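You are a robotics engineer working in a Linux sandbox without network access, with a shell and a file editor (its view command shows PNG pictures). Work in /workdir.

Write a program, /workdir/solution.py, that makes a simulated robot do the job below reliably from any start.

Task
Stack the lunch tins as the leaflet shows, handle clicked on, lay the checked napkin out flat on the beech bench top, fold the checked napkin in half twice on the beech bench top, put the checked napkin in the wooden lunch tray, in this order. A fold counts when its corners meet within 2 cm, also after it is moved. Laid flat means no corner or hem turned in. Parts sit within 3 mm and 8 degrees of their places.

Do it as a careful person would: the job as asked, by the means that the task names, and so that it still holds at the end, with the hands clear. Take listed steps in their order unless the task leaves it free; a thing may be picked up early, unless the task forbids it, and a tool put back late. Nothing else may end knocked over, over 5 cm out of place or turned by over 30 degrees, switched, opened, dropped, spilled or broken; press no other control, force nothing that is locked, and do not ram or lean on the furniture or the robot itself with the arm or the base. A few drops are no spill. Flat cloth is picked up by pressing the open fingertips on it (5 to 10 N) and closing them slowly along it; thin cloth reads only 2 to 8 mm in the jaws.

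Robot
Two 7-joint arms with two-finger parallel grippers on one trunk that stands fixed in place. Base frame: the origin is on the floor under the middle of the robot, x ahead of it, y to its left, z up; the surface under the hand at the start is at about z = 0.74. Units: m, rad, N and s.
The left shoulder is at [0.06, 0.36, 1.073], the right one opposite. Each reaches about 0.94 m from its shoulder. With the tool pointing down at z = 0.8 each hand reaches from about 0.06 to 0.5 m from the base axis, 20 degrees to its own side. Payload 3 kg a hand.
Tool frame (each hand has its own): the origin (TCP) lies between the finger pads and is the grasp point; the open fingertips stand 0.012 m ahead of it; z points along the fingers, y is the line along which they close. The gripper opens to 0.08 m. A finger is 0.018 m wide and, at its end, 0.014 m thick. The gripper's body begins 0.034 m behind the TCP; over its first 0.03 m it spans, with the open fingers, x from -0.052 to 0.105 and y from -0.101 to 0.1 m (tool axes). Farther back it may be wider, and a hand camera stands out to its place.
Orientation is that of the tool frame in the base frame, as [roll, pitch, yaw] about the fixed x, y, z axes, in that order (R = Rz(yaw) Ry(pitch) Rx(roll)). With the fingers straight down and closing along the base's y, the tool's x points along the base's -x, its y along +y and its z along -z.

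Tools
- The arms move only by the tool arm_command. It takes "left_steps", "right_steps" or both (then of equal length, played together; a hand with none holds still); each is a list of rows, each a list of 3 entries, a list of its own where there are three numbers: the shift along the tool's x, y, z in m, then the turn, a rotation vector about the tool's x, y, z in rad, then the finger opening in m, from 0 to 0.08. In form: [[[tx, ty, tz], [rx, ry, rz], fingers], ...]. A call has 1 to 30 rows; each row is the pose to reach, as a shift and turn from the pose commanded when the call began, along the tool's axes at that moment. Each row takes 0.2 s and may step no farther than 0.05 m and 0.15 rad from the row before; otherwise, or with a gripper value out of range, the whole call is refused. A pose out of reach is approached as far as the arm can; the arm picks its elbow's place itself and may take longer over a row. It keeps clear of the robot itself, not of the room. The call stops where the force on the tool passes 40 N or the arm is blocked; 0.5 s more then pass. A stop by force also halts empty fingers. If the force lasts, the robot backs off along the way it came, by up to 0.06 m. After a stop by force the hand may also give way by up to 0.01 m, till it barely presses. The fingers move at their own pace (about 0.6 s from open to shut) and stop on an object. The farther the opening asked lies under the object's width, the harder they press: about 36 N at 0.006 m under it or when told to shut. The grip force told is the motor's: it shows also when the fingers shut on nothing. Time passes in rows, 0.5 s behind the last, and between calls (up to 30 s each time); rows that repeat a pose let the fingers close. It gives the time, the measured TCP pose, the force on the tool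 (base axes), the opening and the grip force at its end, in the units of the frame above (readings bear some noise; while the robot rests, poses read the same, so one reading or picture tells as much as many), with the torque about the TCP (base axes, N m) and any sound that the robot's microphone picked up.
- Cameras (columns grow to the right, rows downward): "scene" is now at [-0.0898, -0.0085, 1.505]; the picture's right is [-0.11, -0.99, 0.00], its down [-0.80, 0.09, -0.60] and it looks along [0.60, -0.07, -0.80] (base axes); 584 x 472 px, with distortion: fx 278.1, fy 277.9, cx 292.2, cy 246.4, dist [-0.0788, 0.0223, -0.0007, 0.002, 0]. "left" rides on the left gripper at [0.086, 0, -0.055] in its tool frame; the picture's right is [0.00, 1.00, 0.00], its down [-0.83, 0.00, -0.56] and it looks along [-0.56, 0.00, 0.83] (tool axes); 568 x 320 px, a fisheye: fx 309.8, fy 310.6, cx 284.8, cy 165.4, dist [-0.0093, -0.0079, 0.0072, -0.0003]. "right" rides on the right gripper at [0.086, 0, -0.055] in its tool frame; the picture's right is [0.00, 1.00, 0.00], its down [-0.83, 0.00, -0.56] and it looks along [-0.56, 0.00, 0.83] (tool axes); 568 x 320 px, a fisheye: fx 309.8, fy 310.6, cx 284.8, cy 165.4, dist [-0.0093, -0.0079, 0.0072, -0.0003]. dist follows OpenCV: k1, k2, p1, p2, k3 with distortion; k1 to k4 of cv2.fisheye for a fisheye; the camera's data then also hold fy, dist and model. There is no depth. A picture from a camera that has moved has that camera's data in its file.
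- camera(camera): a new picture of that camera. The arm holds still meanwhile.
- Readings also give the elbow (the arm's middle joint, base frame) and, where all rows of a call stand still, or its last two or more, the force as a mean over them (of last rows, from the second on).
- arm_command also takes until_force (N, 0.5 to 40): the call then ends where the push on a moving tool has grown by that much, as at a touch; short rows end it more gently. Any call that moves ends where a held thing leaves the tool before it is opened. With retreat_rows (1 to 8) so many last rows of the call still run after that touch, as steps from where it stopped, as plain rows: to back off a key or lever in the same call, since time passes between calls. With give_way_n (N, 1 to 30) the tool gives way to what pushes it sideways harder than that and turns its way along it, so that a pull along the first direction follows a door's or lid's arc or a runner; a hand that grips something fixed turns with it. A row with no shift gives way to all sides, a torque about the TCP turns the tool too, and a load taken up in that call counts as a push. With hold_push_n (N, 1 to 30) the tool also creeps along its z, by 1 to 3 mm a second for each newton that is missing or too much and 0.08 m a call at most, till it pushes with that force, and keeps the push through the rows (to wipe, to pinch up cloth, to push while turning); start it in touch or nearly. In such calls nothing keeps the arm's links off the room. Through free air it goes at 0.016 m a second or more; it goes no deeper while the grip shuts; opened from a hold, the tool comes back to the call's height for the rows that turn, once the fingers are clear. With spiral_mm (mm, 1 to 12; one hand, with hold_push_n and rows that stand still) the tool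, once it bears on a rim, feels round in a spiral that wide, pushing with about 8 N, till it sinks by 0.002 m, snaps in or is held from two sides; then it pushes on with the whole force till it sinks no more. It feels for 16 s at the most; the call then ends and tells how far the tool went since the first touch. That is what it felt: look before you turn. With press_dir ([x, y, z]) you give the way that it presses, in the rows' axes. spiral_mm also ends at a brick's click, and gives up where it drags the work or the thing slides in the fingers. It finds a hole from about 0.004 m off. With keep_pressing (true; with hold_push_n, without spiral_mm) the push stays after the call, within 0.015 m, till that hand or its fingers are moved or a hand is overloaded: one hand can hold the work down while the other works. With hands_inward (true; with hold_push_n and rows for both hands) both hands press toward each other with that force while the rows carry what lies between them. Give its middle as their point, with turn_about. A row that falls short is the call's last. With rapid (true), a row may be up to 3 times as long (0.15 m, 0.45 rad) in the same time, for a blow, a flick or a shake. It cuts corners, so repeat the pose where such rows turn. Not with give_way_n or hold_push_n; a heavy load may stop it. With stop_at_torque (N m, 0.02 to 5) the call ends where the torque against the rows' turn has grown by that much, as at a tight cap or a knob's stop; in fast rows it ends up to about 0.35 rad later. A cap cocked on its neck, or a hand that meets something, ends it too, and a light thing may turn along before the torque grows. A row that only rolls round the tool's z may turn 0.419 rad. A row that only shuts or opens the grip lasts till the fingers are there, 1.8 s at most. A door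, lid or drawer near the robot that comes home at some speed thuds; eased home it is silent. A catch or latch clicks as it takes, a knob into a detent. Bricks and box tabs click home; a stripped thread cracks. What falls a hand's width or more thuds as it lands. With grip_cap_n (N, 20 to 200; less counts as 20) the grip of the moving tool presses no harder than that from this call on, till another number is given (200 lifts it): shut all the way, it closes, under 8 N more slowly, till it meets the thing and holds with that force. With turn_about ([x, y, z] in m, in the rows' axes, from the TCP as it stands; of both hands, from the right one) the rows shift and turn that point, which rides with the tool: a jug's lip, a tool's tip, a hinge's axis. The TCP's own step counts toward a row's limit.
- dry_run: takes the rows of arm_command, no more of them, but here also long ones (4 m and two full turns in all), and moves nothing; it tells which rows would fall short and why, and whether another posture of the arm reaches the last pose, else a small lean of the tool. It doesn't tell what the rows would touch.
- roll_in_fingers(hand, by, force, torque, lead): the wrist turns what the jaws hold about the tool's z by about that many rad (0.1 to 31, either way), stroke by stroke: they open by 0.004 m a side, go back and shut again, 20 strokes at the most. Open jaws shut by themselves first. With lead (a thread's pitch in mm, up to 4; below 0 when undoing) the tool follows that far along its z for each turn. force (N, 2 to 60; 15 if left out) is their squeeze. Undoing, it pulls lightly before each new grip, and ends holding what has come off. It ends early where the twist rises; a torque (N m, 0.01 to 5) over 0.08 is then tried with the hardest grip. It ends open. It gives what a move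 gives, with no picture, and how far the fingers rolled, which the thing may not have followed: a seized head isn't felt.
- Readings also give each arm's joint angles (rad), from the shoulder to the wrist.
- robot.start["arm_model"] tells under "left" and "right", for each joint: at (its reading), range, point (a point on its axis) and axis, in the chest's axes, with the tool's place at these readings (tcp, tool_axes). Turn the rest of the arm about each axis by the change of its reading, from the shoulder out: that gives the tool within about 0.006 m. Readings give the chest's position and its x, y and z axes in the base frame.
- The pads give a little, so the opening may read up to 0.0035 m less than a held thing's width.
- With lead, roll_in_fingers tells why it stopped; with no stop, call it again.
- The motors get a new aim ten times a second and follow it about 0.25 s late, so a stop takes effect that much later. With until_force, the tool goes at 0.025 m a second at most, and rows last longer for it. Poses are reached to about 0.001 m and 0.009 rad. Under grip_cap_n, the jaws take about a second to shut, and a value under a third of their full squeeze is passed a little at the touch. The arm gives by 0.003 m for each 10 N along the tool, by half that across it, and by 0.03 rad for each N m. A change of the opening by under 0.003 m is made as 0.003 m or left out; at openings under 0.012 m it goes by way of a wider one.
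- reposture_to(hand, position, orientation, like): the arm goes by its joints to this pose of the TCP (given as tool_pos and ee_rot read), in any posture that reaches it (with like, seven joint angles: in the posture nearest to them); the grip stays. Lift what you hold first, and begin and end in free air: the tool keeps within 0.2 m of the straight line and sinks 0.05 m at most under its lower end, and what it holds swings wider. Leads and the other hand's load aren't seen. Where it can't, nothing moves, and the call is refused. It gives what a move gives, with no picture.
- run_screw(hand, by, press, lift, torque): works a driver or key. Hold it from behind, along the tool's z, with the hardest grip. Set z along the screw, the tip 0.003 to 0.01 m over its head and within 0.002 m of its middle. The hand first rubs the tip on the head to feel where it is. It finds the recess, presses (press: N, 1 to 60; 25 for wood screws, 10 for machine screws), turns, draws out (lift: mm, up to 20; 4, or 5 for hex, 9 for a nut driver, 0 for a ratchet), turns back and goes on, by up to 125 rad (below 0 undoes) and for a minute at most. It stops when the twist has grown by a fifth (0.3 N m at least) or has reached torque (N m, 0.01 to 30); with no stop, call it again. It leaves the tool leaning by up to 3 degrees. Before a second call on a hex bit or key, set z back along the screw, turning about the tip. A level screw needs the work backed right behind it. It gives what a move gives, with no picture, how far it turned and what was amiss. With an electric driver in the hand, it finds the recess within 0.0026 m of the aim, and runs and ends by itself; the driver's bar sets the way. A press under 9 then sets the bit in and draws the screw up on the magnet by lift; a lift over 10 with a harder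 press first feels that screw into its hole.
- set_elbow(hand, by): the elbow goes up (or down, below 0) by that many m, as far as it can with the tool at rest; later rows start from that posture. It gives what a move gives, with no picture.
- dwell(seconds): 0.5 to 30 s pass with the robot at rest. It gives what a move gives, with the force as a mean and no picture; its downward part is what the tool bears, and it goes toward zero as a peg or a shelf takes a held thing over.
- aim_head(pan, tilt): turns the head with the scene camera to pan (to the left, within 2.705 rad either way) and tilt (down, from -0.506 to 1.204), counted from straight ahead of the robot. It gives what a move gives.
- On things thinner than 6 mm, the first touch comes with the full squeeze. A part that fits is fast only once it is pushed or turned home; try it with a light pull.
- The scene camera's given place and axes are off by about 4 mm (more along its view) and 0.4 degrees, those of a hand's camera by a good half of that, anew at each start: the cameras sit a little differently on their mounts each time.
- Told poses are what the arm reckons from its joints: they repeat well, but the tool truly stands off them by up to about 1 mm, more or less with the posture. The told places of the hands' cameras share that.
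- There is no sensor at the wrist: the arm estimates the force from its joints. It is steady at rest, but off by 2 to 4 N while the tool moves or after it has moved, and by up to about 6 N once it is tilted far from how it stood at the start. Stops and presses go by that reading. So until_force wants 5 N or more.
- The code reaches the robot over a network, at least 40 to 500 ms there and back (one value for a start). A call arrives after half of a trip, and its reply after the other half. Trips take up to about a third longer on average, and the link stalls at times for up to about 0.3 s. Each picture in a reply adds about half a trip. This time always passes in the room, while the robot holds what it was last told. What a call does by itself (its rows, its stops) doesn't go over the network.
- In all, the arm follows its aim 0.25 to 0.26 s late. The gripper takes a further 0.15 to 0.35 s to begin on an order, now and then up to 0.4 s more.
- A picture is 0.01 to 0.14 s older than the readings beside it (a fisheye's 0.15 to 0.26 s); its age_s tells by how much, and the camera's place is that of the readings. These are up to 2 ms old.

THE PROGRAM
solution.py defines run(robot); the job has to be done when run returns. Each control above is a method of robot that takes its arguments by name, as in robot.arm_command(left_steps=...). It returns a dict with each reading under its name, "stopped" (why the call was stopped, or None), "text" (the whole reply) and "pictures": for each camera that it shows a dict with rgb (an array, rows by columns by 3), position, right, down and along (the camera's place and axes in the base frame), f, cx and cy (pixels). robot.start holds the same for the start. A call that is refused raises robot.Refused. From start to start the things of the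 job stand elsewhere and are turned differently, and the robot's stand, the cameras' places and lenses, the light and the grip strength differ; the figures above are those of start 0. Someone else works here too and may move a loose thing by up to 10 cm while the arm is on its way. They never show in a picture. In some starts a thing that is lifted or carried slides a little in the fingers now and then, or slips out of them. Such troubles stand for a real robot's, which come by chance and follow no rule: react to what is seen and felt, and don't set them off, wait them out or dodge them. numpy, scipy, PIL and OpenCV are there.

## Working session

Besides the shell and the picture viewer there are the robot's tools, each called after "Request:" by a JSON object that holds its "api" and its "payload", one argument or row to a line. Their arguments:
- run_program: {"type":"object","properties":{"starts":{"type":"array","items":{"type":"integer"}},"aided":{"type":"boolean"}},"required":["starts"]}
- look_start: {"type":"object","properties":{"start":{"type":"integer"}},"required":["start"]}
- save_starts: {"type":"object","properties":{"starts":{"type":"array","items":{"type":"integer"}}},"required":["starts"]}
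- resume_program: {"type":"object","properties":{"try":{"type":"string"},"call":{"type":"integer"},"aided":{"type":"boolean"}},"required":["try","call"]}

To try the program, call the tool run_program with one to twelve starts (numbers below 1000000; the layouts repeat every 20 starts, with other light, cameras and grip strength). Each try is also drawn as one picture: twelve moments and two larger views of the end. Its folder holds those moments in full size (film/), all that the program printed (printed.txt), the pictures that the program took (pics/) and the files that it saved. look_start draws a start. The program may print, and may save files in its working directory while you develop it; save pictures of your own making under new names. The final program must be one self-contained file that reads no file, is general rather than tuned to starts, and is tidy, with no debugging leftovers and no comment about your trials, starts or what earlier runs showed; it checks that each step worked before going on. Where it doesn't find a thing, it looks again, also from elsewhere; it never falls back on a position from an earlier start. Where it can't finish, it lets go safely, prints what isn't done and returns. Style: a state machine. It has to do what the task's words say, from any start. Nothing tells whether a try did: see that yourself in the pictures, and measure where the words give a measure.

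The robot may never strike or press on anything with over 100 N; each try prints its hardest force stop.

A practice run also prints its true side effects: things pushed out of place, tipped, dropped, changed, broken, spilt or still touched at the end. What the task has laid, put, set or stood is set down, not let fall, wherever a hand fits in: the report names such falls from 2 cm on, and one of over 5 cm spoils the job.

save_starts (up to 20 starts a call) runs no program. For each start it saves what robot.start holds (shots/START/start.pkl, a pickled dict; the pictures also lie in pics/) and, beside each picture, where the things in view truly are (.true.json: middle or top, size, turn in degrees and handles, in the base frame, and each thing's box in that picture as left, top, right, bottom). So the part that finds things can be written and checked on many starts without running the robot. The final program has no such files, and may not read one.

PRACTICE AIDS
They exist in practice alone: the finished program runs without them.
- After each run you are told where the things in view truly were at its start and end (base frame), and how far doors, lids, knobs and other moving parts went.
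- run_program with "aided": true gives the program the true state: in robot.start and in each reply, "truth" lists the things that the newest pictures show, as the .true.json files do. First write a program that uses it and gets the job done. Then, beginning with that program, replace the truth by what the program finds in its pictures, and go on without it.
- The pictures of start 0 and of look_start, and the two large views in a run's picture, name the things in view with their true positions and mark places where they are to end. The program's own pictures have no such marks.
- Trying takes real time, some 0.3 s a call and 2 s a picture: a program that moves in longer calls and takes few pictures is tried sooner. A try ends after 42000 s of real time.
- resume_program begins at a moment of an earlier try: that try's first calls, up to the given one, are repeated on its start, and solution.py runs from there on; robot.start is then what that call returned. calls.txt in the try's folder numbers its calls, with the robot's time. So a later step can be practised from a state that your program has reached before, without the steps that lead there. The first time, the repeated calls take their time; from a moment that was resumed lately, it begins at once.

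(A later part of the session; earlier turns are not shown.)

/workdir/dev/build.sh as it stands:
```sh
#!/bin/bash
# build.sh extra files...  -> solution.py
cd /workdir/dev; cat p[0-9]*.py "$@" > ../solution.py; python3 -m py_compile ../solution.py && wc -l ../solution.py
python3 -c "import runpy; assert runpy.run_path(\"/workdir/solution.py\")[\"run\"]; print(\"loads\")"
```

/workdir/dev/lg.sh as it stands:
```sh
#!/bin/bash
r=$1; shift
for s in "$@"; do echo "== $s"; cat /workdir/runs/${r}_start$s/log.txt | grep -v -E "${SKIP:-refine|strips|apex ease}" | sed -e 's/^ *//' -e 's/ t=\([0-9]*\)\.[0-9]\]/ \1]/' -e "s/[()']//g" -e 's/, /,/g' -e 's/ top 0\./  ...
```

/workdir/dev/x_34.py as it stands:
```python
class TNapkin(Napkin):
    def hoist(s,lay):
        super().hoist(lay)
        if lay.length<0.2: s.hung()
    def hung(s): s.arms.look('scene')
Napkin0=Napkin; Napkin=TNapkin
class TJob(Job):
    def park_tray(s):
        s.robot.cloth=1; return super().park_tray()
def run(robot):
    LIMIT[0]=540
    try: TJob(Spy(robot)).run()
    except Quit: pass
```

Request:
{"api": "run_program", "payload": {
  "starts": [160,161,162,163,164,165,166,167,168,169,170,171],
  "aided": true
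}}

```text
start 160: the program ran to its end; ended at 198 s after 108 calls; force stops 0; side effects: none; picture: runs/059_start160/film.png
truly, at the start (base frame, m): green lunch carrier middle [0.414, 0.235, 0.831], turned -83.0 degrees; yellow enamel tin middle [0.37, 0.395, 0.774], turned -83.0 degrees; red enamel tin middle [0.499, 0.41, 0.774], turned -83.0 degrees; white enamel lid middle [0.543, 0.25, 0.767], turned -83.0 degrees; wooden carrier handle middle [0.597, 0.414, 0.76], turned -83.0 degrees; checked napkin middle [0.49, -0.081, 0.77], its own corners [[0.524, -0.099, 0.741], [0.477, -0.206, 0.741], [0.551, -0.085, 0.786], [0.416, 0.056, 0.768]], 20% lying open; beech bench top top [0.63, -0.08, 0.74], turned -90.0 degrees; lunch tray top [0.397, -0.402, 0.745], turned -100.0 degrees; brown prep board middle [0.474, 0.325, 0.746], turned -83.0 degrees; lunch tins leaflet middle [0.859, 0.248, 0.873], turned -88.0 degrees; wooden lunch tray middle [0.397, -0.402, 0.755], turned -100.0 degrees; oblong dish middle [0.66, -0.51, 0.75], turned -90.0 degrees
truly, at the end (base frame, m): green lunch carrier middle [0.414, 0.235, 0.831], turned -83.0 degrees; yellow enamel tin middle [0.37, 0.395, 0.774], turned -83.0 degrees; red enamel tin middle [0.499, 0.41, 0.774], turned -83.0 degrees; white enamel lid middle [0.543, 0.25, 0.767], turned -83.0 degrees; wooden carrier handle middle [0.597, 0.414, 0.76], turned -83.0 degrees; checked napkin middle [0.498, -0.069, 0.746], its own corners [[0.572, 0.031, 0.745], [0.62, -0.062, 0.749], [0.585, -0.05, 0.741], [0.567, 0.027, 0.741]], 29% lying open; beech bench top top [0.63, -0.08, 0.74], turned -90.0 degrees; lunch tray top [0.417, -0.536, 0.745], turned -90.0 degrees; brown prep board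 middle [0.474, 0.325, 0.746], turned -83.0 degrees; lunch tins leaflet middle [0.859, 0.248, 0.873], turned -88.0 degrees
fold_twice: the fold is not neat

start 161: the program ran to its end; ended at 218 s after 92 calls; force stops 0; side effects: none; picture: runs/059_start161/film.png
truly, at the start (base frame, m): green lunch carrier middle [0.41, 0.26, 0.831], turned -91.0 degrees; yellow enamel tin middle [0.387, 0.424, 0.774], turned -91.0 degrees; red enamel tin middle [0.517, 0.422, 0.774], turned -91.0 degrees; white enamel lid middle [0.54, 0.258, 0.767], turned -91.0 degrees; wooden carrier handle middle [0.614, 0.414, 0.76], turned -91.0 degrees; checked napkin middle [0.54, -0.031, 0.77], its own corners [[0.574, -0.049, 0.741], [0.527, -0.156, 0.741], [0.601, -0.035, 0.786], [0.466, 0.106, 0.768]], 20% lying open; beech bench top top [0.68, -0.03, 0.74], turned -90.0 degrees; lunch tray top [0.461, -0.307, 0.745], turned -91.0 degrees; wooden lunch tray middle [0.461, -0.307, 0.755], turned -91.0 degrees; brown prep board middle [0.481, 0.341, 0.746], turned -91.0 degrees; lunch tins leaflet middle [0.884, 0.343, 0.873], turned -85.0 degrees; oblong dish middle [0.71, -0.46, 0.75], turned -90.0 degrees; olive soap middle [0.79, -0.46, 0.754], turned -90.0 degrees
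truly, at the end (base frame, m): green lunch carrier middle [0.41, 0.26, 0.831], turned -91.0 degrees; yellow enamel tin middle [0.387, 0.424, 0.774], turned -91.0 degrees; red enamel tin middle [0.517, 0.422, 0.774], turned -91.0 degrees; white enamel lid middle [0.54, 0.258, 0.767], turned -91.0 degrees; wooden carrier handle middle [0.614, 0.414, 0.76], turned -91.0 degrees; checked napkin middle [0.48, -0.03, 0.744], its own corners [[0.563, 0.057, 0.752], [0.557, 0.039, 0.749], [0.564, 0.051, 0.741], [0.546, 0.057, 0.741]], 25% lying open; beech bench top top [0.68, -0.03, 0.74], turned -90.0 degrees; lunch tray top [0.473, -0.495, 0.745], turned -90.0 degrees; brown prep board middle [0.481, 0.341, 0.746], turned -91.0 degrees; lunch tins leaflet middle [0.884, 0.343, 0.873], turned -85.0 degrees
time limit

start 162: the program ran to its end; ended at 196 s after 94 calls; force stops 0; side effects: lunch napkin is still touched; picture: runs/059_start162/film.png
truly, at the start (base frame, m): green lunch carrier middle [0.475, 0.181, 0.831], turned -91.0 degrees; yellow enamel tin middle [0.452, 0.345, 0.774], turned -91.0 degrees; red enamel tin middle [0.582, 0.343, 0.774], turned -91.0 degrees; white enamel lid middle [0.605, 0.179, 0.767], turned -91.0 degrees; wooden carrier handle middle [0.705, 0.379, 0.76], turned -100.0 degrees; checked napkin middle [0.599, -0.127, 0.767], its own corners [[0.626, -0.131, 0.741], [0.565, -0.235, 0.741], [0.661, -0.127, 0.769], [0.559, 0.03, 0.774]], 19% lying open; beech bench top top [0.73, -0.13, 0.74], turned -90.0 degrees; lunch tray top [0.516, -0.382, 0.745], turned -73.0 degrees; wooden lunch tray middle [0.516, -0.382, 0.755], turned -73.0 degrees; brown prep board middle [0.546, 0.262, 0.746], turned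 -91.0 degrees; lunch tins leaflet middle [0.883, 0.22, 0.873], turned -104.0 degrees; oblong dish middle [0.76, -0.56, 0.75], turned -90.0 degrees
truly, at the end (base frame, m): green lunch carrier middle [0.475, 0.181, 0.831], turned -91.0 degrees; yellow enamel tin middle [0.452, 0.345, 0.774], turned -91.0 degrees; red enamel tin middle [0.582, 0.343, 0.774], turned -91.0 degrees; white enamel lid middle [0.605, 0.179, 0.767], turned -91.0 degrees; wooden carrier handle middle [0.705, 0.379, 0.76], turned -100.0 degrees; checked napkin middle [0.624, -0.287, 0.749], its own corners [[0.489, -0.254, 0.771], [0.688, -0.488, 0.788], [0.463, -0.291, 0.742], [0.715, -0.069, 0.759]], 46% lying open; beech bench top top [0.73, -0.13, 0.74], turned -90.0 degrees; lunch tray top [0.514, -0.594, 0.745], turned -90.0 degrees; oblong dish middle [0.76, -0.56, 0.75], turned -90.0 degrees; olive soap middle [0.84, -0.56, 0.754], turned -90.0 degrees; wooden lunch tray middle [0.514, -0.594, 0.755], turned -90.0 degrees; wooden urn handle middle [0.5, -0.207, 0.357], turned -90.0 degrees
time limit

start 163: the program ran to its end; ended at 175 s after 93 calls; force stops 0; side effects: none; picture: runs/059_start163/film.png
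truly, at the start (base frame, m): green lunch carrier middle [0.406, 0.277, 0.831], turned -100.0 degrees; yellow enamel tin middle [0.41, 0.442, 0.774], turned -100.0 degrees; red enamel tin middle [0.538, 0.42, 0.774], turned -100.0 degrees; white enamel lid middle [0.534, 0.254, 0.767], turned -100.0 degrees; wooden carrier handle middle [0.632, 0.397, 0.76], turned -100.0 degrees; checked napkin middle [0.54, -0.031, 0.77], its own corners [[0.574, -0.049, 0.741], [0.527, -0.156, 0.741], [0.601, -0.035, 0.786], [0.466, 0.106, 0.768]], 20% lying open; beech bench top top [0.68, -0.03, 0.74], turned -90.0 degrees; lunch tray top [0.459, -0.394, 0.745], turned -98.0 degrees; wooden lunch tray middle [0.459, -0.394, 0.755], turned -98.0 degrees; brown prep board middle [0.489, 0.345, 0.746], turned -100.0 degrees; oblong dish middle [0.71, -0.46, 0.75], turned -90.0 degrees; olive soap middle [0.79, -0.46, 0.754], turned -90.0 degrees; lunch tins leaflet middle [0.916, 0.236, 0.873], turned -101.0 degrees
truly, at the end (base frame, m): green lunch carrier middle [0.406, 0.277, 0.831], turned -100.0 degrees; yellow enamel tin middle [0.41, 0.442, 0.774], turned -100.0 degrees; red enamel tin middle [0.538, 0.42, 0.774], turned -100.0 degrees; white enamel lid middle [0.534, 0.254, 0.767], turned -100.0 degrees; wooden carrier handle middle [0.632, 0.397, 0.76], turned -100.0 degrees; checked napkin middle [0.568, -0.045, 0.748], its own corners [[0.636, 0.06, 0.741], [0.665, -0.025, 0.766], [0.655, -0.011, 0.741], [0.613, 0.064, 0.741]], 27% lying open; beech bench top top [0.68, -0.03, 0.74], turned -90.0 degrees; lunch tray top [0.469, -0.492, 0.745], turned -90.0 degrees; lunch tins leaflet middle [0.916, 0.236, 0.873], turned -101.0 degrees; brown prep board middle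 [0.489, 0.345, 0.746], turned -100.0 degrees
fold_twice: the fold is not neat

start 164: the program ran to its end; ended at 247 s after 127 calls; force stops 1, the hardest at 48 N; side effects: none; picture: runs/059_start164/film.png
truly, at the start (base frame, m): green lunch carrier middle [0.425, 0.158, 0.831], turned -90.0 degrees; yellow enamel tin middle [0.4, 0.322, 0.774], turned -90.0 degrees; red enamel tin middle [0.53, 0.322, 0.774], turned -90.0 degrees; white enamel lid middle [0.555, 0.158, 0.767], turned -90.0 degrees; wooden carrier handle middle [0.675, 0.388, 0.749], turned 89.0 degrees; checked napkin middle [0.54, -0.131, 0.77], its own corners [[0.574, -0.149, 0.741], [0.527, -0.256, 0.741], [0.601, -0.135, 0.786], [0.466, 0.006, 0.768]], 20% lying open; beech bench top top [0.68, -0.13, 0.74], turned -90.0 degrees; lunch tray top [0.456, -0.398, 0.745], turned -103.0 degrees; brown prep board middle [0.495, 0.24, 0.746], turned -90.0 degrees; wooden lunch tray middle [0.456, -0.398, 0.755], turned -103.0 degrees; oblong dish middle [0.71, -0.56, 0.75], turned -90.0 degrees; olive soap middle [0.79, -0.56, 0.754], turned -90.0 degrees
truly, at the end (base frame, m): green lunch carrier middle [0.425, 0.158, 0.831], turned -90.0 degrees; yellow enamel tin middle [0.4, 0.322, 0.774], turned -90.0 degrees; red enamel tin middle [0.53, 0.322, 0.774], turned -90.0 degrees; white enamel lid middle [0.555, 0.158, 0.767], turned -90.0 degrees; wooden carrier handle middle [0.675, 0.388, 0.749], turned 89.0 degrees; checked napkin middle [0.493, -0.146, 0.747], its own corners [[0.498, -0.004, 0.741], [0.633, -0.176, 0.754], [0.581, -0.072, 0.755], [0.496, -0.012, 0.741]], 35% lying open; beech bench top top [0.68, -0.13, 0.74], turned -90.0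 degrees; lunch tray top [0.469, -0.583, 0.745], turned -90.0 degrees; brown prep board middle [0.495, 0.24, 0.746], turned -90.0 degrees; lunch tins leaflet middle [0.899, 0.227, 0.873], turned -99.0 degrees
fold_twice: the fold is not neat

start 165: the program ran to its end; ended at 228 s after 111 calls; force stops 0; side effects: none; picture: runs/059_start165/film.png
truly, at the start (base frame, m): green lunch carrier middle [0.426, 0.211, 0.831], turned -89.0 degrees; yellow enamel tin middle [0.399, 0.375, 0.774], turned -89.0 degrees; red enamel tin middle [0.529, 0.377, 0.774], turned -89.0 degrees; white enamel lid middle [0.556, 0.213, 0.767], turned -89.0 degrees; wooden carrier handle middle [0.647, 0.412, 0.76], turned -82.0 degrees; checked napkin middle [0.54, -0.081, 0.77], its own corners [[0.574, -0.099, 0.741], [0.527, -0.206, 0.741], [0.601, -0.085, 0.786], [0.466, 0.056, 0.768]], 20% lying open; beech bench top top [0.68, -0.08, 0.74], turned -90.0 degrees; lunch tray top [0.482, -0.365, 0.745], turned -80.0 degrees; brown prep board middle [0.495, 0.294, 0.746], turned -89.0 degrees; lunch tins leaflet middle [0.9, 0.24, 0.873], turned -95.0 degrees; wooden lunch tray middle [0.482, -0.365, 0.755], turned -80.0 degrees
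truly, at the end (base frame, m): green lunch carrier middle [0.426, 0.211, 0.831], turned -89.0 degrees; yellow enamel tin middle [0.399, 0.375, 0.774], turned -89.0 degrees; red enamel tin middle [0.529, 0.377, 0.774], turned -89.0 degrees; white enamel lid middle [0.556, 0.213, 0.767], turned -89.0 degrees; wooden carrier handle middle [0.647, 0.412, 0.76], turned -82.0 degrees; checked napkin middle [0.652, -0.062, 0.748], its own corners [[0.664, 0.06, 0.741], [0.676, 0.055, 0.743], [0.716, -0.015, 0.747], [0.712, -0.051, 0.74]], 27% lying open; beech bench top top [0.68, -0.08, 0.74], turned -90.0 degrees; lunch tins leaflet middle [0.9, 0.24, 0.873], turned -95.0 degrees; brown prep board middle [0.495, 0.294, 0.746], turned -89.0 degrees
fold_twice: the fold is not neat

start 166: the program ran to its end; ended at 196 s after 97 calls; force stops 0; side effects: lunch napkin is still touched; picture: runs/059_start166/film.png
truly, at the start (base frame, m): green lunch carrier middle [0.408, 0.322, 0.831], turned -96.0 degrees; yellow enamel tin middle [0.402, 0.488, 0.774], turned -96.0 degrees; red enamel tin middle [0.531, 0.474, 0.774], turned -96.0 degrees; white enamel lid middle [0.538, 0.308, 0.767], turned -96.0 degrees; wooden carrier handle middle [0.627, 0.456, 0.76], turned -96.0 degrees; checked napkin middle [0.54, 0.019, 0.77], its own corners [[0.574, 0.001, 0.741], [0.527, -0.106, 0.741], [0.601, 0.015, 0.786], [0.466, 0.156, 0.768]], 20% lying open; beech bench top top [0.68, 0.02, 0.74], turned -90.0 degrees; lunch tray top [0.46, -0.256, 0.745], turned -106.0 degrees; wooden lunch tray middle [0.46, -0.256, 0.755], turned -106.0 degrees; brown prep board middle [0.487, 0.396, 0.746], turned -96.0 degrees; oblong dish middle [0.71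, -0.41, 0.75], turned -90.0 degrees; olive soap middle [0.79, -0.41, 0.754], turned -90.0 degrees
truly, at the end (base frame, m): green lunch carrier middle [0.408, 0.322, 0.831], turned -96.0 degrees; yellow enamel tin middle [0.402, 0.488, 0.774], turned -96.0 degrees; red enamel tin middle [0.531, 0.474, 0.774], turned -96.0 degrees; white enamel lid middle [0.538, 0.308, 0.767], turned -96.0 degrees; wooden carrier handle middle [0.627, 0.456, 0.76], turned -96.0 degrees; checked napkin middle [0.552, -0.187, 0.762], its own corners [[0.496, 0.044, 0.754], [0.59, -0.191, 0.741], [0.655, -0.367, 0.862], [0.503, -0.154, 0.759]], 46% lying open; beech bench top top [0.68, 0.02, 0.74], turned -90.0 degrees; lunch tray top [0.457, -0.427, 0.745], turned -90.0 degrees; oblong dish middle [0.71, -0.41, 0.75], turned -90.0 degrees; olive soap middle [0.79, -0.41, 0.754], turned -90.0 degrees; wooden lunch tray middle [0.457, -0.427, 0.755], turned -90.0 degrees; brown prep board middle [0.487, 0.396, 0.746], turned -96.0 degrees
time limit

start 167: the program ran to its end; ended at 243 s after 110 calls; force stops 0; side effects: none; picture: runs/059_start167/film.png
truly, at the start (base frame, m): green lunch carrier middle [0.422, 0.166, 0.831], turned -94.0 degrees; yellow enamel tin middle [0.407, 0.331, 0.774], turned -94.0 degrees; red enamel tin middle [0.537, 0.323, 0.774], turned -94.0 degrees; white enamel lid middle [0.551, 0.158, 0.767], turned -94.0 degrees; wooden carrier handle middle [0.648, 0.299, 0.76], turned -94.0 degrees; checked napkin middle [0.54, -0.131, 0.77], its own corners [[0.574, -0.149, 0.741], [0.527, -0.256, 0.741], [0.601, -0.135, 0.786], [0.466, 0.006, 0.768]], 20% lying open; beech bench top top [0.68, -0.13, 0.74],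 turned -90.0 degrees; lunch tray top [0.44, -0.491, 0.745], turned -82.0 degrees; wooden lunch tray middle [0.44, -0.491, 0.755], turned -82.0 degrees; brown prep board middle [0.497, 0.243, 0.746], turned -94.0 degrees; oblong dish middle [0.71, -0.56, 0.75], turned -90.0 degrees; lunch tins leaflet middle [0.949, 0.153, 0.873], turned -92.0 degrees; olive soap middle [0.79, -0.56, 0.754], turned -90.0 degrees
truly, at the end (base frame, m): green lunch carrier middle [0.422, 0.166, 0.831], turned -94.0 degrees; yellow enamel tin middle [0.407, 0.331, 0.774], turned -94.0 degrees; red enamel tin middle [0.537, 0.323, 0.774], turned -94.0 degrees; white enamel lid middle [0.551, 0.158, 0.767], turned -94.0 degrees; wooden carrier handle middle [0.648, 0.299, 0.76], turned -94.0 degrees; checked napkin middle [0.678, -0.146, 0.747], its own corners [[0.724, -0.03, 0.741], [0.726, -0.03, 0.742], [0.802, -0.114, 0.741], [0.737, -0.138, 0.741]], 30% lying open; beech bench top top [0.68, -0.13, 0.74], turned -90.0 degrees; lunch tray top [0.469, -0.586, 0.745], turned -90.0 degrees; lunch tins leaflet middle [0.949, 0.153, 0.873], turned -92.0 degrees; brown prep board middle [0.497, 0.243, 0.746], turned -94.0 degrees
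time limit

start 168: the program ran to its end; ended at 197 s after 83 calls; force stops 0; side effects: none; picture: runs/059_start168/film.png
truly, at the start (base frame, m): green lunch carrier middle [0.478, 0.193, 0.831], turned -96.0 degrees; yellow enamel tin middle [0.47, 0.358, 0.774], turned -96.0 degrees; red enamel tin middle [0.599, 0.345, 0.774], turned -96.0 degrees; white enamel lid middle [0.607, 0.18, 0.767], turned -96.0 degrees; wooden carrier handle middle [0.695, 0.329, 0.76], turned -96.0 degrees; checked napkin middle [0.59, -0.131, 0.77], its own corners [[0.624, -0.149, 0.741], [0.577, -0.256, 0.741], [0.651, -0.135, 0.786], [0.516, 0.006, 0.768]], 20% lying open; beech bench top top [0.73, -0.13, 0.74], turned -90.0 degrees; lunch tray top [0.497, -0.469, 0.745], turned -92.0 degrees; brown prep board middle [0.556, 0.267, 0.746], turned -96.0 degrees; wooden lunch tray middle [0.497, -0.469, 0.755], turned -92.0 degrees; oblong dish middle [0.76, -0.56, 0.75], turned -90.0 degrees; olive soap middle [0.84, -0.56, 0.754], turned -90.0 degrees
truly, at the end (base frame, m): green lunch carrier middle [0.478, 0.193, 0.831], turned -96.0 degrees; yellow enamel tin middle [0.47, 0.358, 0.774], turned -96.0 degrees; red enamel tin middle [0.599, 0.345, 0.774], turned -96.0 degrees; white enamel lid middle [0.607, 0.18, 0.767], turned -96.0 degrees; wooden carrier handle middle [0.695, 0.329, 0.76], turned -96.0 degrees; checked napkin middle [0.584, -0.416, 0.755], its own corners [[0.593, -0.458, 0.792], [0.6, -0.348, 0.741], [0.582, -0.475, 0.773], [0.642, -0.29, 0.745]], 16% lying open; beech bench top top [0.73, -0.13, 0.74], turned -90.0 degrees; lunch tray top [0.498, -0.596, 0.745], turned -90.0 degrees; oblong dish middle [0.76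, -0.56, 0.75], turned -90.0 degrees; olive soap middle [0.84, -0.56, 0.754], turned -90.0 degrees; wooden lunch tray middle [0.498, -0.596, 0.755], turned -90.0 degrees; brown prep board middle [0.556, 0.267, 0.746], turned -96.0 degrees
time limit

start 169: the program ran to its end; ended at 201 s after 93 calls; force stops 0; side effects: none; picture: runs/059_start169/film.png
truly, at the start (base frame, m): green lunch carrier middle [0.504, 0.162, 0.831], turned -74.0 degrees; yellow enamel tin middle [0.435, 0.313, 0.774], turned -74.0 degrees; red enamel tin middle [0.559, 0.349, 0.774], turned -74.0 degrees; white enamel lid middle [0.629, 0.199, 0.767], turned -74.0 degrees; wooden carrier handle middle [0.654, 0.37, 0.76], turned -74.0 degrees; checked napkin middle [0.59, -0.131, 0.77], its own corners [[0.624, -0.149, 0.741], [0.577, -0.256, 0.741], [0.651, -0.135, 0.786], [0.516, 0.006, 0.768]], 20% lying open; beech bench top top [0.73, -0.13, 0.74], turned -90.0 degrees; lunch tray top [0.511, -0.401, 0.745], turned -96.0 degrees; wooden lunch tray middle [0.511, -0.401, 0.755], turned -96.0 degrees; brown prep board middle [0.549, 0.261, 0.746], turned -74.0 degrees; lunch tins leaflet middle [0.944, 0.223, 0.873], turned -77.0 degrees; oblong dish middle [0.76, -0.56, 0.75], turned -90.0 degrees
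truly, at the end (base frame, m): green lunch carrier middle [0.504, 0.162, 0.831], turned -74.0 degrees; yellow enamel tin middle [0.435, 0.313, 0.774], turned -74.0 degrees; red enamel tin middle [0.559, 0.349, 0.774], turned -74.0 degrees; white enamel lid middle [0.629, 0.199, 0.767], turned -74.0 degrees; wooden carrier handle middle [0.654, 0.37, 0.76], turned -74.0 degrees; checked napkin middle [0.497, -0.069, 0.746], its own corners [[0.51, 0.059, 0.742], [0.613, -0.035, 0.754], [0.537, -0.052, 0.741], [0.505, 0.056, 0.741]], 30% lying open; beech bench top top [0.73, -0.13, 0.74], turned -90.0 degrees; lunch tray top [0.525, -0.573, 0.745], turned -90.0 degrees; brown prep board middle [0.549, 0.261, 0.746], turned -74.0 degrees
fold_twice: the fold is not neat

start 170: the program ran to its end; ended at 161 s after 91 calls; force stops 0; side effects: none; picture: runs/059_start170/film.png
truly, at the start (base frame, m): green lunch carrier middle [0.339, 0.278, 0.831], turned -87.0 degrees; yellow enamel tin middle [0.305, 0.441, 0.774], turned -87.0 degrees; red enamel tin middle [0.435, 0.448, 0.774], turned -87.0 degrees; white enamel lid middle [0.468, 0.285, 0.767], turned -87.0 degrees; wooden carrier handle middle [0.554, 0.426, 0.76], turned -92.0 degrees; checked napkin middle [0.44, -0.031, 0.77], its own corners [[0.474, -0.049, 0.741], [0.427, -0.156, 0.741], [0.501, -0.035, 0.786], [0.366, 0.106, 0.768]], 20% lying open; beech bench top top [0.58, -0.03, 0.74], turned -90.0 degrees; lunch tray top [0.359, -0.342, 0.745], turned -98.0 degrees; brown prep board middle [0.404, 0.364, 0.746], turned -87.0 degrees; lunch tins leaflet middle [0.776, 0.318, 0.873], turned -79.0 degrees; wooden lunch tray middle [0.359, -0.342, 0.755], turned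 -98.0 degrees; oblong dish middle [0.61, -0.46, 0.75], turned -90.0 degrees
truly, at the end (base frame, m): green lunch carrier middle [0.339, 0.278, 0.831], turned -87.0 degrees; yellow enamel tin middle [0.305, 0.441, 0.774], turned -87.0 degrees; red enamel tin middle [0.435, 0.448, 0.774], turned -87.0 degrees; white enamel lid middle [0.468, 0.285, 0.767], turned -87.0 degrees; wooden carrier handle middle [0.554, 0.426, 0.76], turned -92.0 degrees; checked napkin middle [0.56, -0.029, 0.744], its own corners [[0.633, 0.063, 0.741], [0.619, 0.063, 0.741], [0.646, 0.055, 0.752], [0.644, 0.056, 0.741]], 25% lying open; beech bench top top [0.58, -0.03, 0.74], turned -90.0 degrees; lunch tray top [0.393, -0.468, 0.745], turned -90.0 degrees; lunch tins leaflet middle [0.776, 0.318, 0.873], turned -79.0 degrees; brown prep board middle [0.404, 0.364, 0.746], turned -87.0 degrees

start 171: the program ran to its end; ended at 197 s after 78 calls; force stops 1, the hardest at 40 N; side effects: lunch napkin is still touched; picture: runs/059_start171/film.png
truly, at the start (base frame, m): green lunch carrier middle [0.381, 0.25, 0.831], turned -92.0 degrees; yellow enamel tin middle [0.363, 0.415, 0.774], turned -92.0 degrees; red enamel tin middle [0.493, 0.41, 0.774], turned -92.0 degrees; white enamel lid middle [0.511, 0.245, 0.767], turned -92.0 degrees; wooden carrier handle middle [0.589, 0.399, 0.76], turned -92.0 degrees; checked napkin middle [0.49, -0.081, 0.77], its own corners [[0.524, -0.099, 0.741], [0.477, -0.206, 0.741], [0.551, -0.085, 0.786], [0.416, 0.056, 0.768]], 20% lying open; beech bench top top [0.63, -0.08, 0.74], turned -90.0 degrees; lunch tray top [0.439, -0.404, 0.745], turned -75.0 degrees; lunch tins leaflet middle [0.787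, 0.247, 0.873], turned -106.0 degrees; brown prep board middle [0.455, 0.329, 0.746], turned -92.0 degrees; wooden lunch tray middle [0.439, -0.404, 0.755], turned -75.0 degrees
truly, at the end (base frame, m): green lunch carrier middle [0.381, 0.25, 0.831], turned -92.0 degrees; yellow enamel tin middle [0.363, 0.415, 0.774], turned -92.0 degrees; red enamel tin middle [0.493, 0.41, 0.774], turned -92.0 degrees; white enamel lid middle [0.511, 0.245, 0.767], turned -92.0 degrees; wooden carrier handle middle [0.589, 0.399, 0.76], turned -92.0 degrees; checked napkin middle [0.555, -0.147, 0.757], its own corners [[0.564, -0.207, 0.753], [0.575, -0.16, 0.789], [0.615, -0.093, 0.746], [0.561, -0.199, 0.74]], 16% lying open; beech bench top top [0.63, -0.08, 0.74], turned -90.0 degrees; lunch tray top [0.413, -0.523, 0.745], turned -90.0 degrees; oblong dish middle [0.66, -0.51, 0.75], turned -90.0 degrees; olive soap middle [0.74, -0.51, 0.754], turned -90.0 degrees; brown prep board middle [0.455, 0.329, 0.746], turned -92.0 degrees; wooden lunch tray middle [0.413, -0.523, 0.755], turned -90.0 degrees; lunch tins leaflet middle [0.788, 0.248, 0.873], turned -105.0 degrees
flatten: stopped in row 15 (left hand): the held thing left the tool; the comma
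time limit
```

```bash
cd /workdir
cd dev; for s in 160 161 163 164 165 167 169 170; do W=170 ./lg.sh 059 $s | awk '/^==/{print} /## fold_once/{f=1} f' | grep -v -E "^(plan|tray|## (park|fetch))|locate|on_border|close_look|ease" | sed -e 's/ open 0\.[0-9]*//' -e 's/\^[0-9]* //' -e 's/\[\[.*\]\]//'; done
```

```text
== 160
## fold_once 129.2
border [-1,2,3,5]
[73 t=141] press [l,1.9,13.4,10,r,1.9,13.8,12]
lifted [1.9,1.9]
[76 144] hung  P10,25
[81 155] folded  P5,14
folded [0,1,3,2] 1.0175 0.9619 0.0094
## fold_twice 155.6
border [2,3,1,1]
outline [-3,-3,-3]
outline [11,10,9]
variant V2 pin left width 169
[88 t=167] press [l,44.5,16.1,2,r,45.1,15.7,10]
[89 166] spy  P5,17
[92 169] take_strip  P5,16
outline [9,8,8]
[96 t=176] press [l,2.1,15.3,8,r,2.9,15.0,12]
lifted [1.9,2.9]
[98 177] spy  P8,21
[100 180] hung  S118
[106 192] folded  S104
folded [2,15,21,60] 1.2052 0.0124 0.0511
[108 198] corner  S104
TROUBLE the fold is not neat [right hand out of reach,approached as far as the arm can: row 21 row 21: joint 7 at its end 1 is at the shoulder; short by 0.009 m and 0.105
== 161
## fold_once 117.4
border [-5,-4,-1,1]
[56 t=134] press [l,2.2,13.7,10,r,2.2,13.6,11]
lifted [2.2,2.2]
[59 138] hung  P17,24
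[64 151] folded  P5,13
folded [-4,0,5,3] 1.0186 0.9845 0.0082
## fold_twice 151.6
border [0,0,1,2]
outline [-2,-2,-2]
outline [4,6,4]
variant V1 own finger left width 173
[72 t=171] press [l,45.8,15.1,7]
[73 171] spy  P2,12
[77 178] take_strip  P3,12
outline [5,6,3]
[81 t=190] press [l,2.3,15.5,9,r,2.8,15.2,6]
lifted [2.2,2.8]
[83 192] spy  P3,13
[85 196] hung  S58
[91 211] folded  S22
folded [-3,2,7,1] 1.0306 0.9789 0.0057
== 163
## fold_once 96.4
border [-3,-2,-2,1]
[56 t=109] press [l,2.0,13.4,11,r,2.0,14.2,8]
lifted [2.0,2.0]
[59 113] hung  P14,16
[64 124] folded  P6,6
folded [-5,3,6,0] 1.0193 0.9716 0.005
## fold_twice 124.4
border [-1,-3,0,0]
outline [-3,-4,-4]
outline [9,11,11]
variant V1 own finger left width 169
[72 t=140] press [l,47.2,14.9,6]
[73 139] spy  P6,7
[77 145] take_strip  P6,6
outline [9,13,7]
[81 t=153] press [l,2.0,15.7,9,r,3.0,15.7,6]
lifted [2.0,3.0]
[83 154] spy  P6,7
[85 157] hung  S93
[91 168] folded  S106
folded [1,15,20,19] 1.1334 0.062 0.0309
[93 174] corner  S106
TROUBLE the fold is not neat [right hand out of reach,approached as far as the arm can: row 20 row 20: joint 7 at its end 1 is at the shoulder; short by 0.007 m and 0.087
== 164
## fold_once 166.5
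border [0,3,0,2]
[90 t=180] press [l,2.0,14.0,10,r,2.0,13.9,10]
lifted [2.0,2.0]
[93 184] hung  P6,20
[98 195] folded  P4,5
folded [-5,0,2,2] 1.0083 0.9666 0.0085
## fold_twice 195.4
border [-1,0,0,-1]
outline [-3,-4,-5]
outline [1,3,3]
variant V2 pin left width 178
[105 t=208] press [l,44.7,17.6,0,r,44.1,16.6,1]
[105 207] stopped in row 10 right hand: the arm was blocked forearm on the other arm; the comman
[106 207] spy  P3,6
[109 211] take_strip  P3,5
outline [1,0,0]
[113 t=221] press [l,2.0,16.4,7,r,2.0,15.3,8]
lifted [2.0,2.0]
[115 222] spy  P7,23
[117 227] hung  P39,97
[123 239] folded  P8,104
folded [49,20,73,33] 1.3967 -0.0348 0.0312
[127 246] corner  P8,104
TROUBLE the fold is not neat []
== 165
## fold_once 142.8
border [-2,0,-1,3]
[73 t=156] press [l,2.0,13.7,11,r,2.0,13.8,9]
lifted [2.0,2.0]
[76 159] hung  P5,9
unwind left [0.9,-0.6,-0.6,2.5,-0.4,1.2,-0.0] [0.1,-0.5,0.0,2.5,0.0,1.1,-0.4] 0.0006 173.1
[82 173] folded  P5,6
folded [-3,0,5,2] 1.0149 0.9608 0.0086
## fold_twice 173.1
border [0,2,0,2]
outline [-2,-3,-2]
outline [6,8,9]
variant V1 own finger left width 171
[90 t=191] press [l,45.5,15.0,7]
[91 190] spy  P5,7
[95 196] take_strip  P5,6
outline [0,2,1]
[99 t=205] press [l,2.1,15.5,8,r,2.9,15.6,8]
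lifted [2.0,2.7]
[101 205] spy  P16,21
[103 210] hung  P12,59
[109 222] folded  P13,36
folded [5,10,10,12] 1.1007 0.5011 0.0166
[111 227] corner  P13,36
TROUBLE the fold is not neat []
== 167
## fold_once 146.2
border [-1,-1,0,2]
[73 t=161] press [l,2.2,12.5,9,r,2.2,12.9,9]
lifted [2.2,2.2]
[76 166] hung  P7,10
[81 179] folded  P6,6
folded [-5,-2,4,2] 1.0035 0.9734 0.0099
## fold_twice 179.7
border [1,0,0,-1]
outline [-3,-3,-3]
outline [10,12,14]
variant V1 own finger left width 167
[89 t=198] press [l,47.3,13.9,7]
[90 198] spy  P6,7
[94 205] take_strip  P6,7
outline [5,8,4]
[98 t=216] press [l,2.2,14.6,9,r,2.0,14.7,4]
lifted [2.2,2.0]
[100 217] spy  P4,12
[102 221] hung  P2,119
unwind left [-0.4,-0.5,0.6,2.4,0.3,1.2,-0.5] [0.4,-0.5,-0.1,2.5,-0.0,1.1,-0.2] 0.0006 236.1
[109 236] folded  S114
folded [18,14,23,51] 1.2019 0.0228 0.0443
== 169
## fold_once 108.2
border [-3,0,-1,4]
[56 t=123] press [l,2.1,13.7,11,r,2.1,13.6,11]
lifted [2.1,2.1]
[59 127] hung  P23,26
[64 140] folded  P6,7
folded [0,0,1,1] 1.0123 0.9747 0.0073
## fold_twice 140.5
border [1,2,1,2]
outline [-2,-3,-4]
outline [7,9,8]
variant V1 own finger left width 171
[72 t=159] press [l,43.9,15.1,9]
[73 159] spy  P6,9
[77 166] take_strip  P5,7
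outline [11,16,9]
[81 t=175] press [l,2.1,15.6,8,r,2.5,15.1,10]
lifted [2.1,2.5]
[83 175] spy  P7,10
[85 181] hung  P56,92
[91 195] folded  P5,78
folded [29,8,35,54] 1.2233 -0.0272 0.0458
[93 200] corner  P5,78
TROUBLE the fold is not neat [right hand out of reach,approached as far as the arm can: row 20 row 20: the arm would meet the other arm; short by 0.041 m and 0.017 rad]
== 170
## fold_once 96.4
border [-2,-1,-1,-2]
[56 t=107] press [l,2.1,13.9,10,r,2.1,13.5,11]
lifted [2.1,2.1]
[59 111] hung  P13,44
[64 120] folded  P4,9
folded [3,1,-2,3] 1.0234 0.9619 0.0079
## fold_twice 120.3
border [0,0,0,0]
outline [0,-1,-1]
outline [5,3,1]
variant V2 pin left width 174
[71 t=132] press [l,45.0,16.5,6,r,45.0,15.4,9]
[72 131] spy  P4,5
[75 133] take_strip  P4,8
outline [7,7,6]
[79 t=140] press [l,2.6,16.2,7,r,2.9,15.2,8]
lifted [2.3,2.9]
[81 141] spy  P8,9
[83 144] hung  S49
[89 155] folded  S30
folded [0,-1,2,9] 1.0397 0.9738 0.008
[91 160] corner  S30
```

```bash
cd /workdir/dev; cat t_raw.py t_crop.py; R=../runs/059_start; python3 t_raw.py 4 0.75 ${R}160/089_*.pkl ${R}160/092_*.pkl ${R}160/098_*.pkl ${R}160/106_*.pkl ${R}170/072_*.pkl ${R}170/075_*.pkl ${R}170/081_*.pkl ${R}170/091_*.pkl ${R}163/073_*.pkl ${R}163/077_*.pkl ${R}163/083_*.pkl ${R}163/091_*.pkl ${R}161/073_*.pkl ${R}161/077_*.pkl ${R}161/083_*.pkl ${R}161/091_*.pkl; ls -la --time-style=full-iso ../runs/059_start160/log.txt ../runs/059_start164/log.txt ../runs/059_start170/log.txt
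```

```text
from tl import *
# usage: t_raw.py cols scale files(pkl)
ims=[]
for f in sys.argv[3:]:
    v,r=load(f); im=v.rgb[::-1,::-1,::-1] if v.fisheye else v.rgb[...,::-1]
    im=cv2.resize(im,None,fx=float(sys.argv[2]),fy=float(sys.argv[2]),interpolation=cv2.INTER_CUBIC); cv2.putText(im,f.split('start')[-1][:-4],(3,14),0,.5,(0,255,0)); ims.append(im)
sheet(ims,int(sys.argv[1]))
from tl import *
# usage: t_crop.py cols scale x0 x1 y0 y1 files(pkl): crops of upright hand pictures
ims=[]; x0,x1,y0,y1=map(int,sys.argv[3:7])
for f in sys.argv[7:]:
    v,r=load(f); im=(v.rgb[::-1,::-1,::-1] if v.fisheye else v.rgb[...,::-1])[y0:y1,x0:x1]
    im=cv2.resize(im,None,fx=float(sys.argv[2]),fy=float(sys.argv[2]),interpolation=cv2.INTER_CUBIC); cv2.putText(im,f.split('start')[-1][:-4],(3,14),0,.5,(0,255,0)); ims.append(im)
sheet(ims,int(sys.argv[1]))
-rw-r--r-- 1 agent agent 3239 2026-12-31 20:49:07.898542821 +0000 ../runs/059_start160/log.txt
-rw-r--r-- 1 agent agent 3755 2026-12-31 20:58:24.245407961 +0000 ../runs/059_start164/log.txt
-rw-r--r-- 1 agent agent 2714 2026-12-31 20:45:32.432866008 +0000 ../runs/059_start170/log.txt
```

View /workdir/dev/a.png

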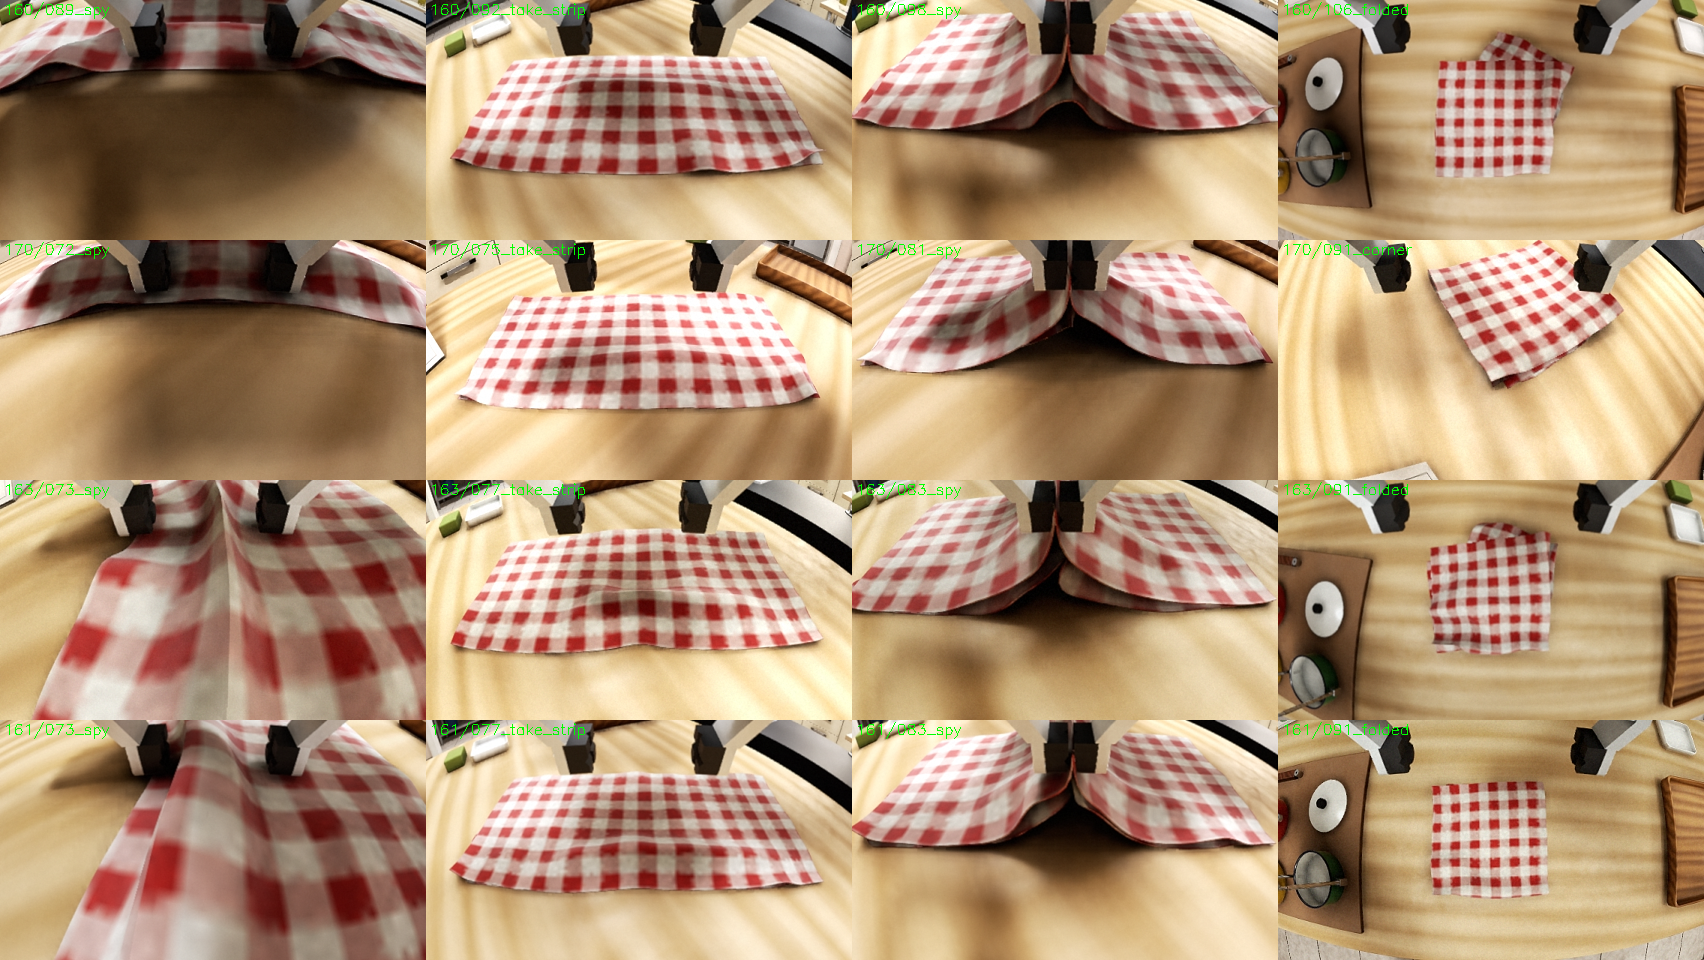

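```bash
cd /workdir; ls runs/059_start160 | grep -v pkl; ls runs/059_start160/pics | head -6; grep -rl "UTC" runs/05[2-9]_*/*.txt 2>/dev/null | head -3; cd dev; for s in 160 161 162 164 165 166 167 168 171; do W=150 ./lg.sh 059 $s | awk '/## fold_once/{exit} {print}' | grep -v -E "^(plan|tray|berth|mount|unwind|## (park|fetch|look|stack))|locate|on_border|close_look|ease|take_far_end|take_first|lifted" | sed -e 's/\[\[.*\]\]//' | paste -sd'|' | sed -e 's/ press / /g' -e 's/flatten open/F/g' -e 's/take_apex open/A/g' | fold -w 240; done
```

```text
calls.txt
film
film.png
log.txt
pics
printed.txt
solution.py
000_left.json
000_left.png
000_right.json
000_right.png
000_scene.json
000_scene.png
== 160|## flatten 23.0|[16 27] F 0.20 ^825  P54,116|[22 t=39] [r,2.2,13.5,7]|span 0.4081 0.9253 -0.7854|[31 t=58] [l,1.8,13.4,7]|[38 72] A 0.51 ^790  P48,272|[42 t=80] [l,1.8,13.4,8]|[49 96] F 0.92 ^765 |[56 t=108] [r,1.8,13.4,8]|[59 t=114]
 [l,1.9,13.1,8]|[66 129] F 0.98 ^753 |flat? 0.9897 0.5995 0.0074 0.0083 4
== 161|## flatten 31.4|[16 35] F 0.20 ^825  P54,116|[22 t=51] [r,1.8,13.6,9]|span 0.4204 0.9029 0.7854|[31 t=74] [l,1.8,13.4,8]|[38 89] A 0.49 ^780  P141,205|[42 t=99] [l,2.2,13.5,8]|[49 117] F 0.98 ^753 |flat? 0.9944 0.9336 0.0135 0.006 4
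== 162|## flatten 27.1|[16 31] F 0.19 ^818  P45,125|[22 t=44] [r,1.6,14.6,6]|span 0.3064 0.1604 0.0|[33 67] leave_on_trail open 0.25 ^803  P59,96|[41 t=84] [r,3.1,13.4,8]|span 0.2463 0.9758 -0.7854|[52 108] leave_on_trail open 0.26 ^801  P4
4,65|[61 t=128] [r,2.1,13.2,8]|span 0.3979 0.7928 0.7854|[71 t=154] [l,1.8,13.4,9]|[78 168] A 0.48 ^788  P44,303|[82 t=177] [l,0.0,15.2,8]|[88 184] A 0.48 ^788  P32,298|[92 t=193] [l,10.7,15.4,7]|[93 t=195] [l,10.7,15.4,7]
== 164|## flatten 24.7|[16 28] F 0.20 ^825  P54,116|[22 t=42] [r,2.3,13.7,10]|span 0.4025 0.9691 0.7854|[31 t=62] [l,1.7,14.1,4]|[38 75] A 0.53 ^790  P54,279|[42 t=85] [l,1.7,13.9,7]|[49 101] F 0.97 ^758 |flat? 0.9852 0.2007 0.0122 0.0155 4
|[56 t=115] [r,2.0,13.7,8]|[59 t=121] [l,1.7,14.1,7]|[66 137] F 0.99 ^757 |flat? 0.9987 0.1358 0.0104 0.0124 4|[73 t=148] [r,35.1,13.4,2]|[73 147] stopped in row 5 right hand: the force on the tool passed its limit at 48 N the reading|[74 t
=150] [r,1.7,13.6,3]|[77 t=156] [l,0.0,14.0,9]|[83 166] F 0.97 ^757 |flat? 0.9893 0.8155 0.0124 0.0143 4
== 165|## flatten 26.6|[16 31] F 0.20 ^825  P54,116|[22 t=44] [r,2.2,13.6,8]|span 0.3978 0.8876 -0.7854|[31 t=65] [l,1.8,13.5,8]|[38 80] A 0.51 ^790  P50,278|[42 t=88] [l,1.7,13.4,8]|[49 104] F 0.96 ^760 |flat? 0.9701 0.1641 0.0103 0.0184 4
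|[56 t=117] [r,2.0,13.8,7]|[59 t=123] [l,2.2,13.3,7]|[66 142] F 0.99 ^752 |flat? 1.004 0.9216 0.008 0.0028 4
== 166|## flatten 22.7|[16 26] F 0.20 ^825  P54,116|[22 t=42] [r,1.7,13.2,8]|span 0.4116 0.9873 -0.7854|[32 t=65] [l,2.0,13.6,9]|[39 79] A 0.47 ^792  P193,267|[43 t=87] [l,1.7,13.4,8]|[50 102] F 0.97 ^751 |flat? 0.9958 0.0953 0.0175 0.0145 
4|[57 t=114] [r,2.0,13.2,7]|[60 t=119] [l,2.0,13.2,8]|[67 134] F 0.97 ^754 |flat? 0.9588 0.2655 0.033 0.0104 2|[74 t=146] [r,1.7,12.9,7]|[77 t=152] [l,2.3,13.4,8]|[84 167] F 0.99 ^756 |[90 t=181] [r,2.0,13.2,8]|span 0.4116 0.6368 -0.7854
== 167|## flatten 26.8|[16 31] F 0.20 ^825  P54,116|[22 t=45] [r,2.2,13.0,8]|span 0.4092 0.8875 0.7854|[31 t=66] [l,1.8,12.3,8]|[38 79] A 0.52 ^790  P53,270|[42 t=90] [l,1.8,12.4,8]|[49 105] F 0.94 ^758 |flat? 0.9508 0.3265 0.0082 0.0201 4|
[56 t=120] [r,2.2,12.9,7]|[59 t=127] [l,2.2,12.2,8]|[66 146] F 0.99 ^748 |flat? 0.9931 0.8985 0.0092 0.0069 4
== 168|## flatten 28.0|[16 32] F 0.20 ^825  P54,116|[22 t=51] [r,2.0,12.8,6]|span 0.4176 0.951 0.7854|[32 t=77] [l,2.0,13.5,8]|[39 92] A 0.48 ^790  P24,316|[43 t=103] [l,2.0,13.7,8]|[51 124] F 0.48 ^774  P23,308|[57 t=138] [r,0.0,13.3,7]|[6
7 t=156] [r,2.3,15.0,10]|span 0.2197 0.5243 -0.7854|[80 189] leave_on_trail open 0.16 ^798  P27,71
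== 171|## flatten 30.2|[16 34] F 0.20 ^825  P54,116|[22 t=50] [r,2.0,13.8,8]|span 0.4039 0.8637 0.7854|[31 t=74] [l,1.8,13.6,8]|[38 92] A 0.53 ^788  P66,277|[42 t=102] [l,1.8,13.5,7]|[49 122] F 0.96 ^758 |flat? 0.9769 0.2463 0.0103 0.0172 4
|[56 t=137] [r,37.6,13.3,1]|[56 137] stopped in row 5 right hand: the force on the tool passed its limit at 40 N the reading|[57 t=141] [r,2.0,13.5,2]|[60 t=147] [l,12.6,13.4,6]|[61 t=149] [l,12.6,13.4,6]|[63 157] stopped in row 15 left han
d: the held thing left the tool; the commanded pose is now the|TROUBLE stopped in row 15 left hand: the held thing left the tool; the commanded pose is now the measured  []|## flatten 173.5|[72 177] F 0.17 ^811  P24,65|[78 t=197] [r,2.8,13.
8,7]
```

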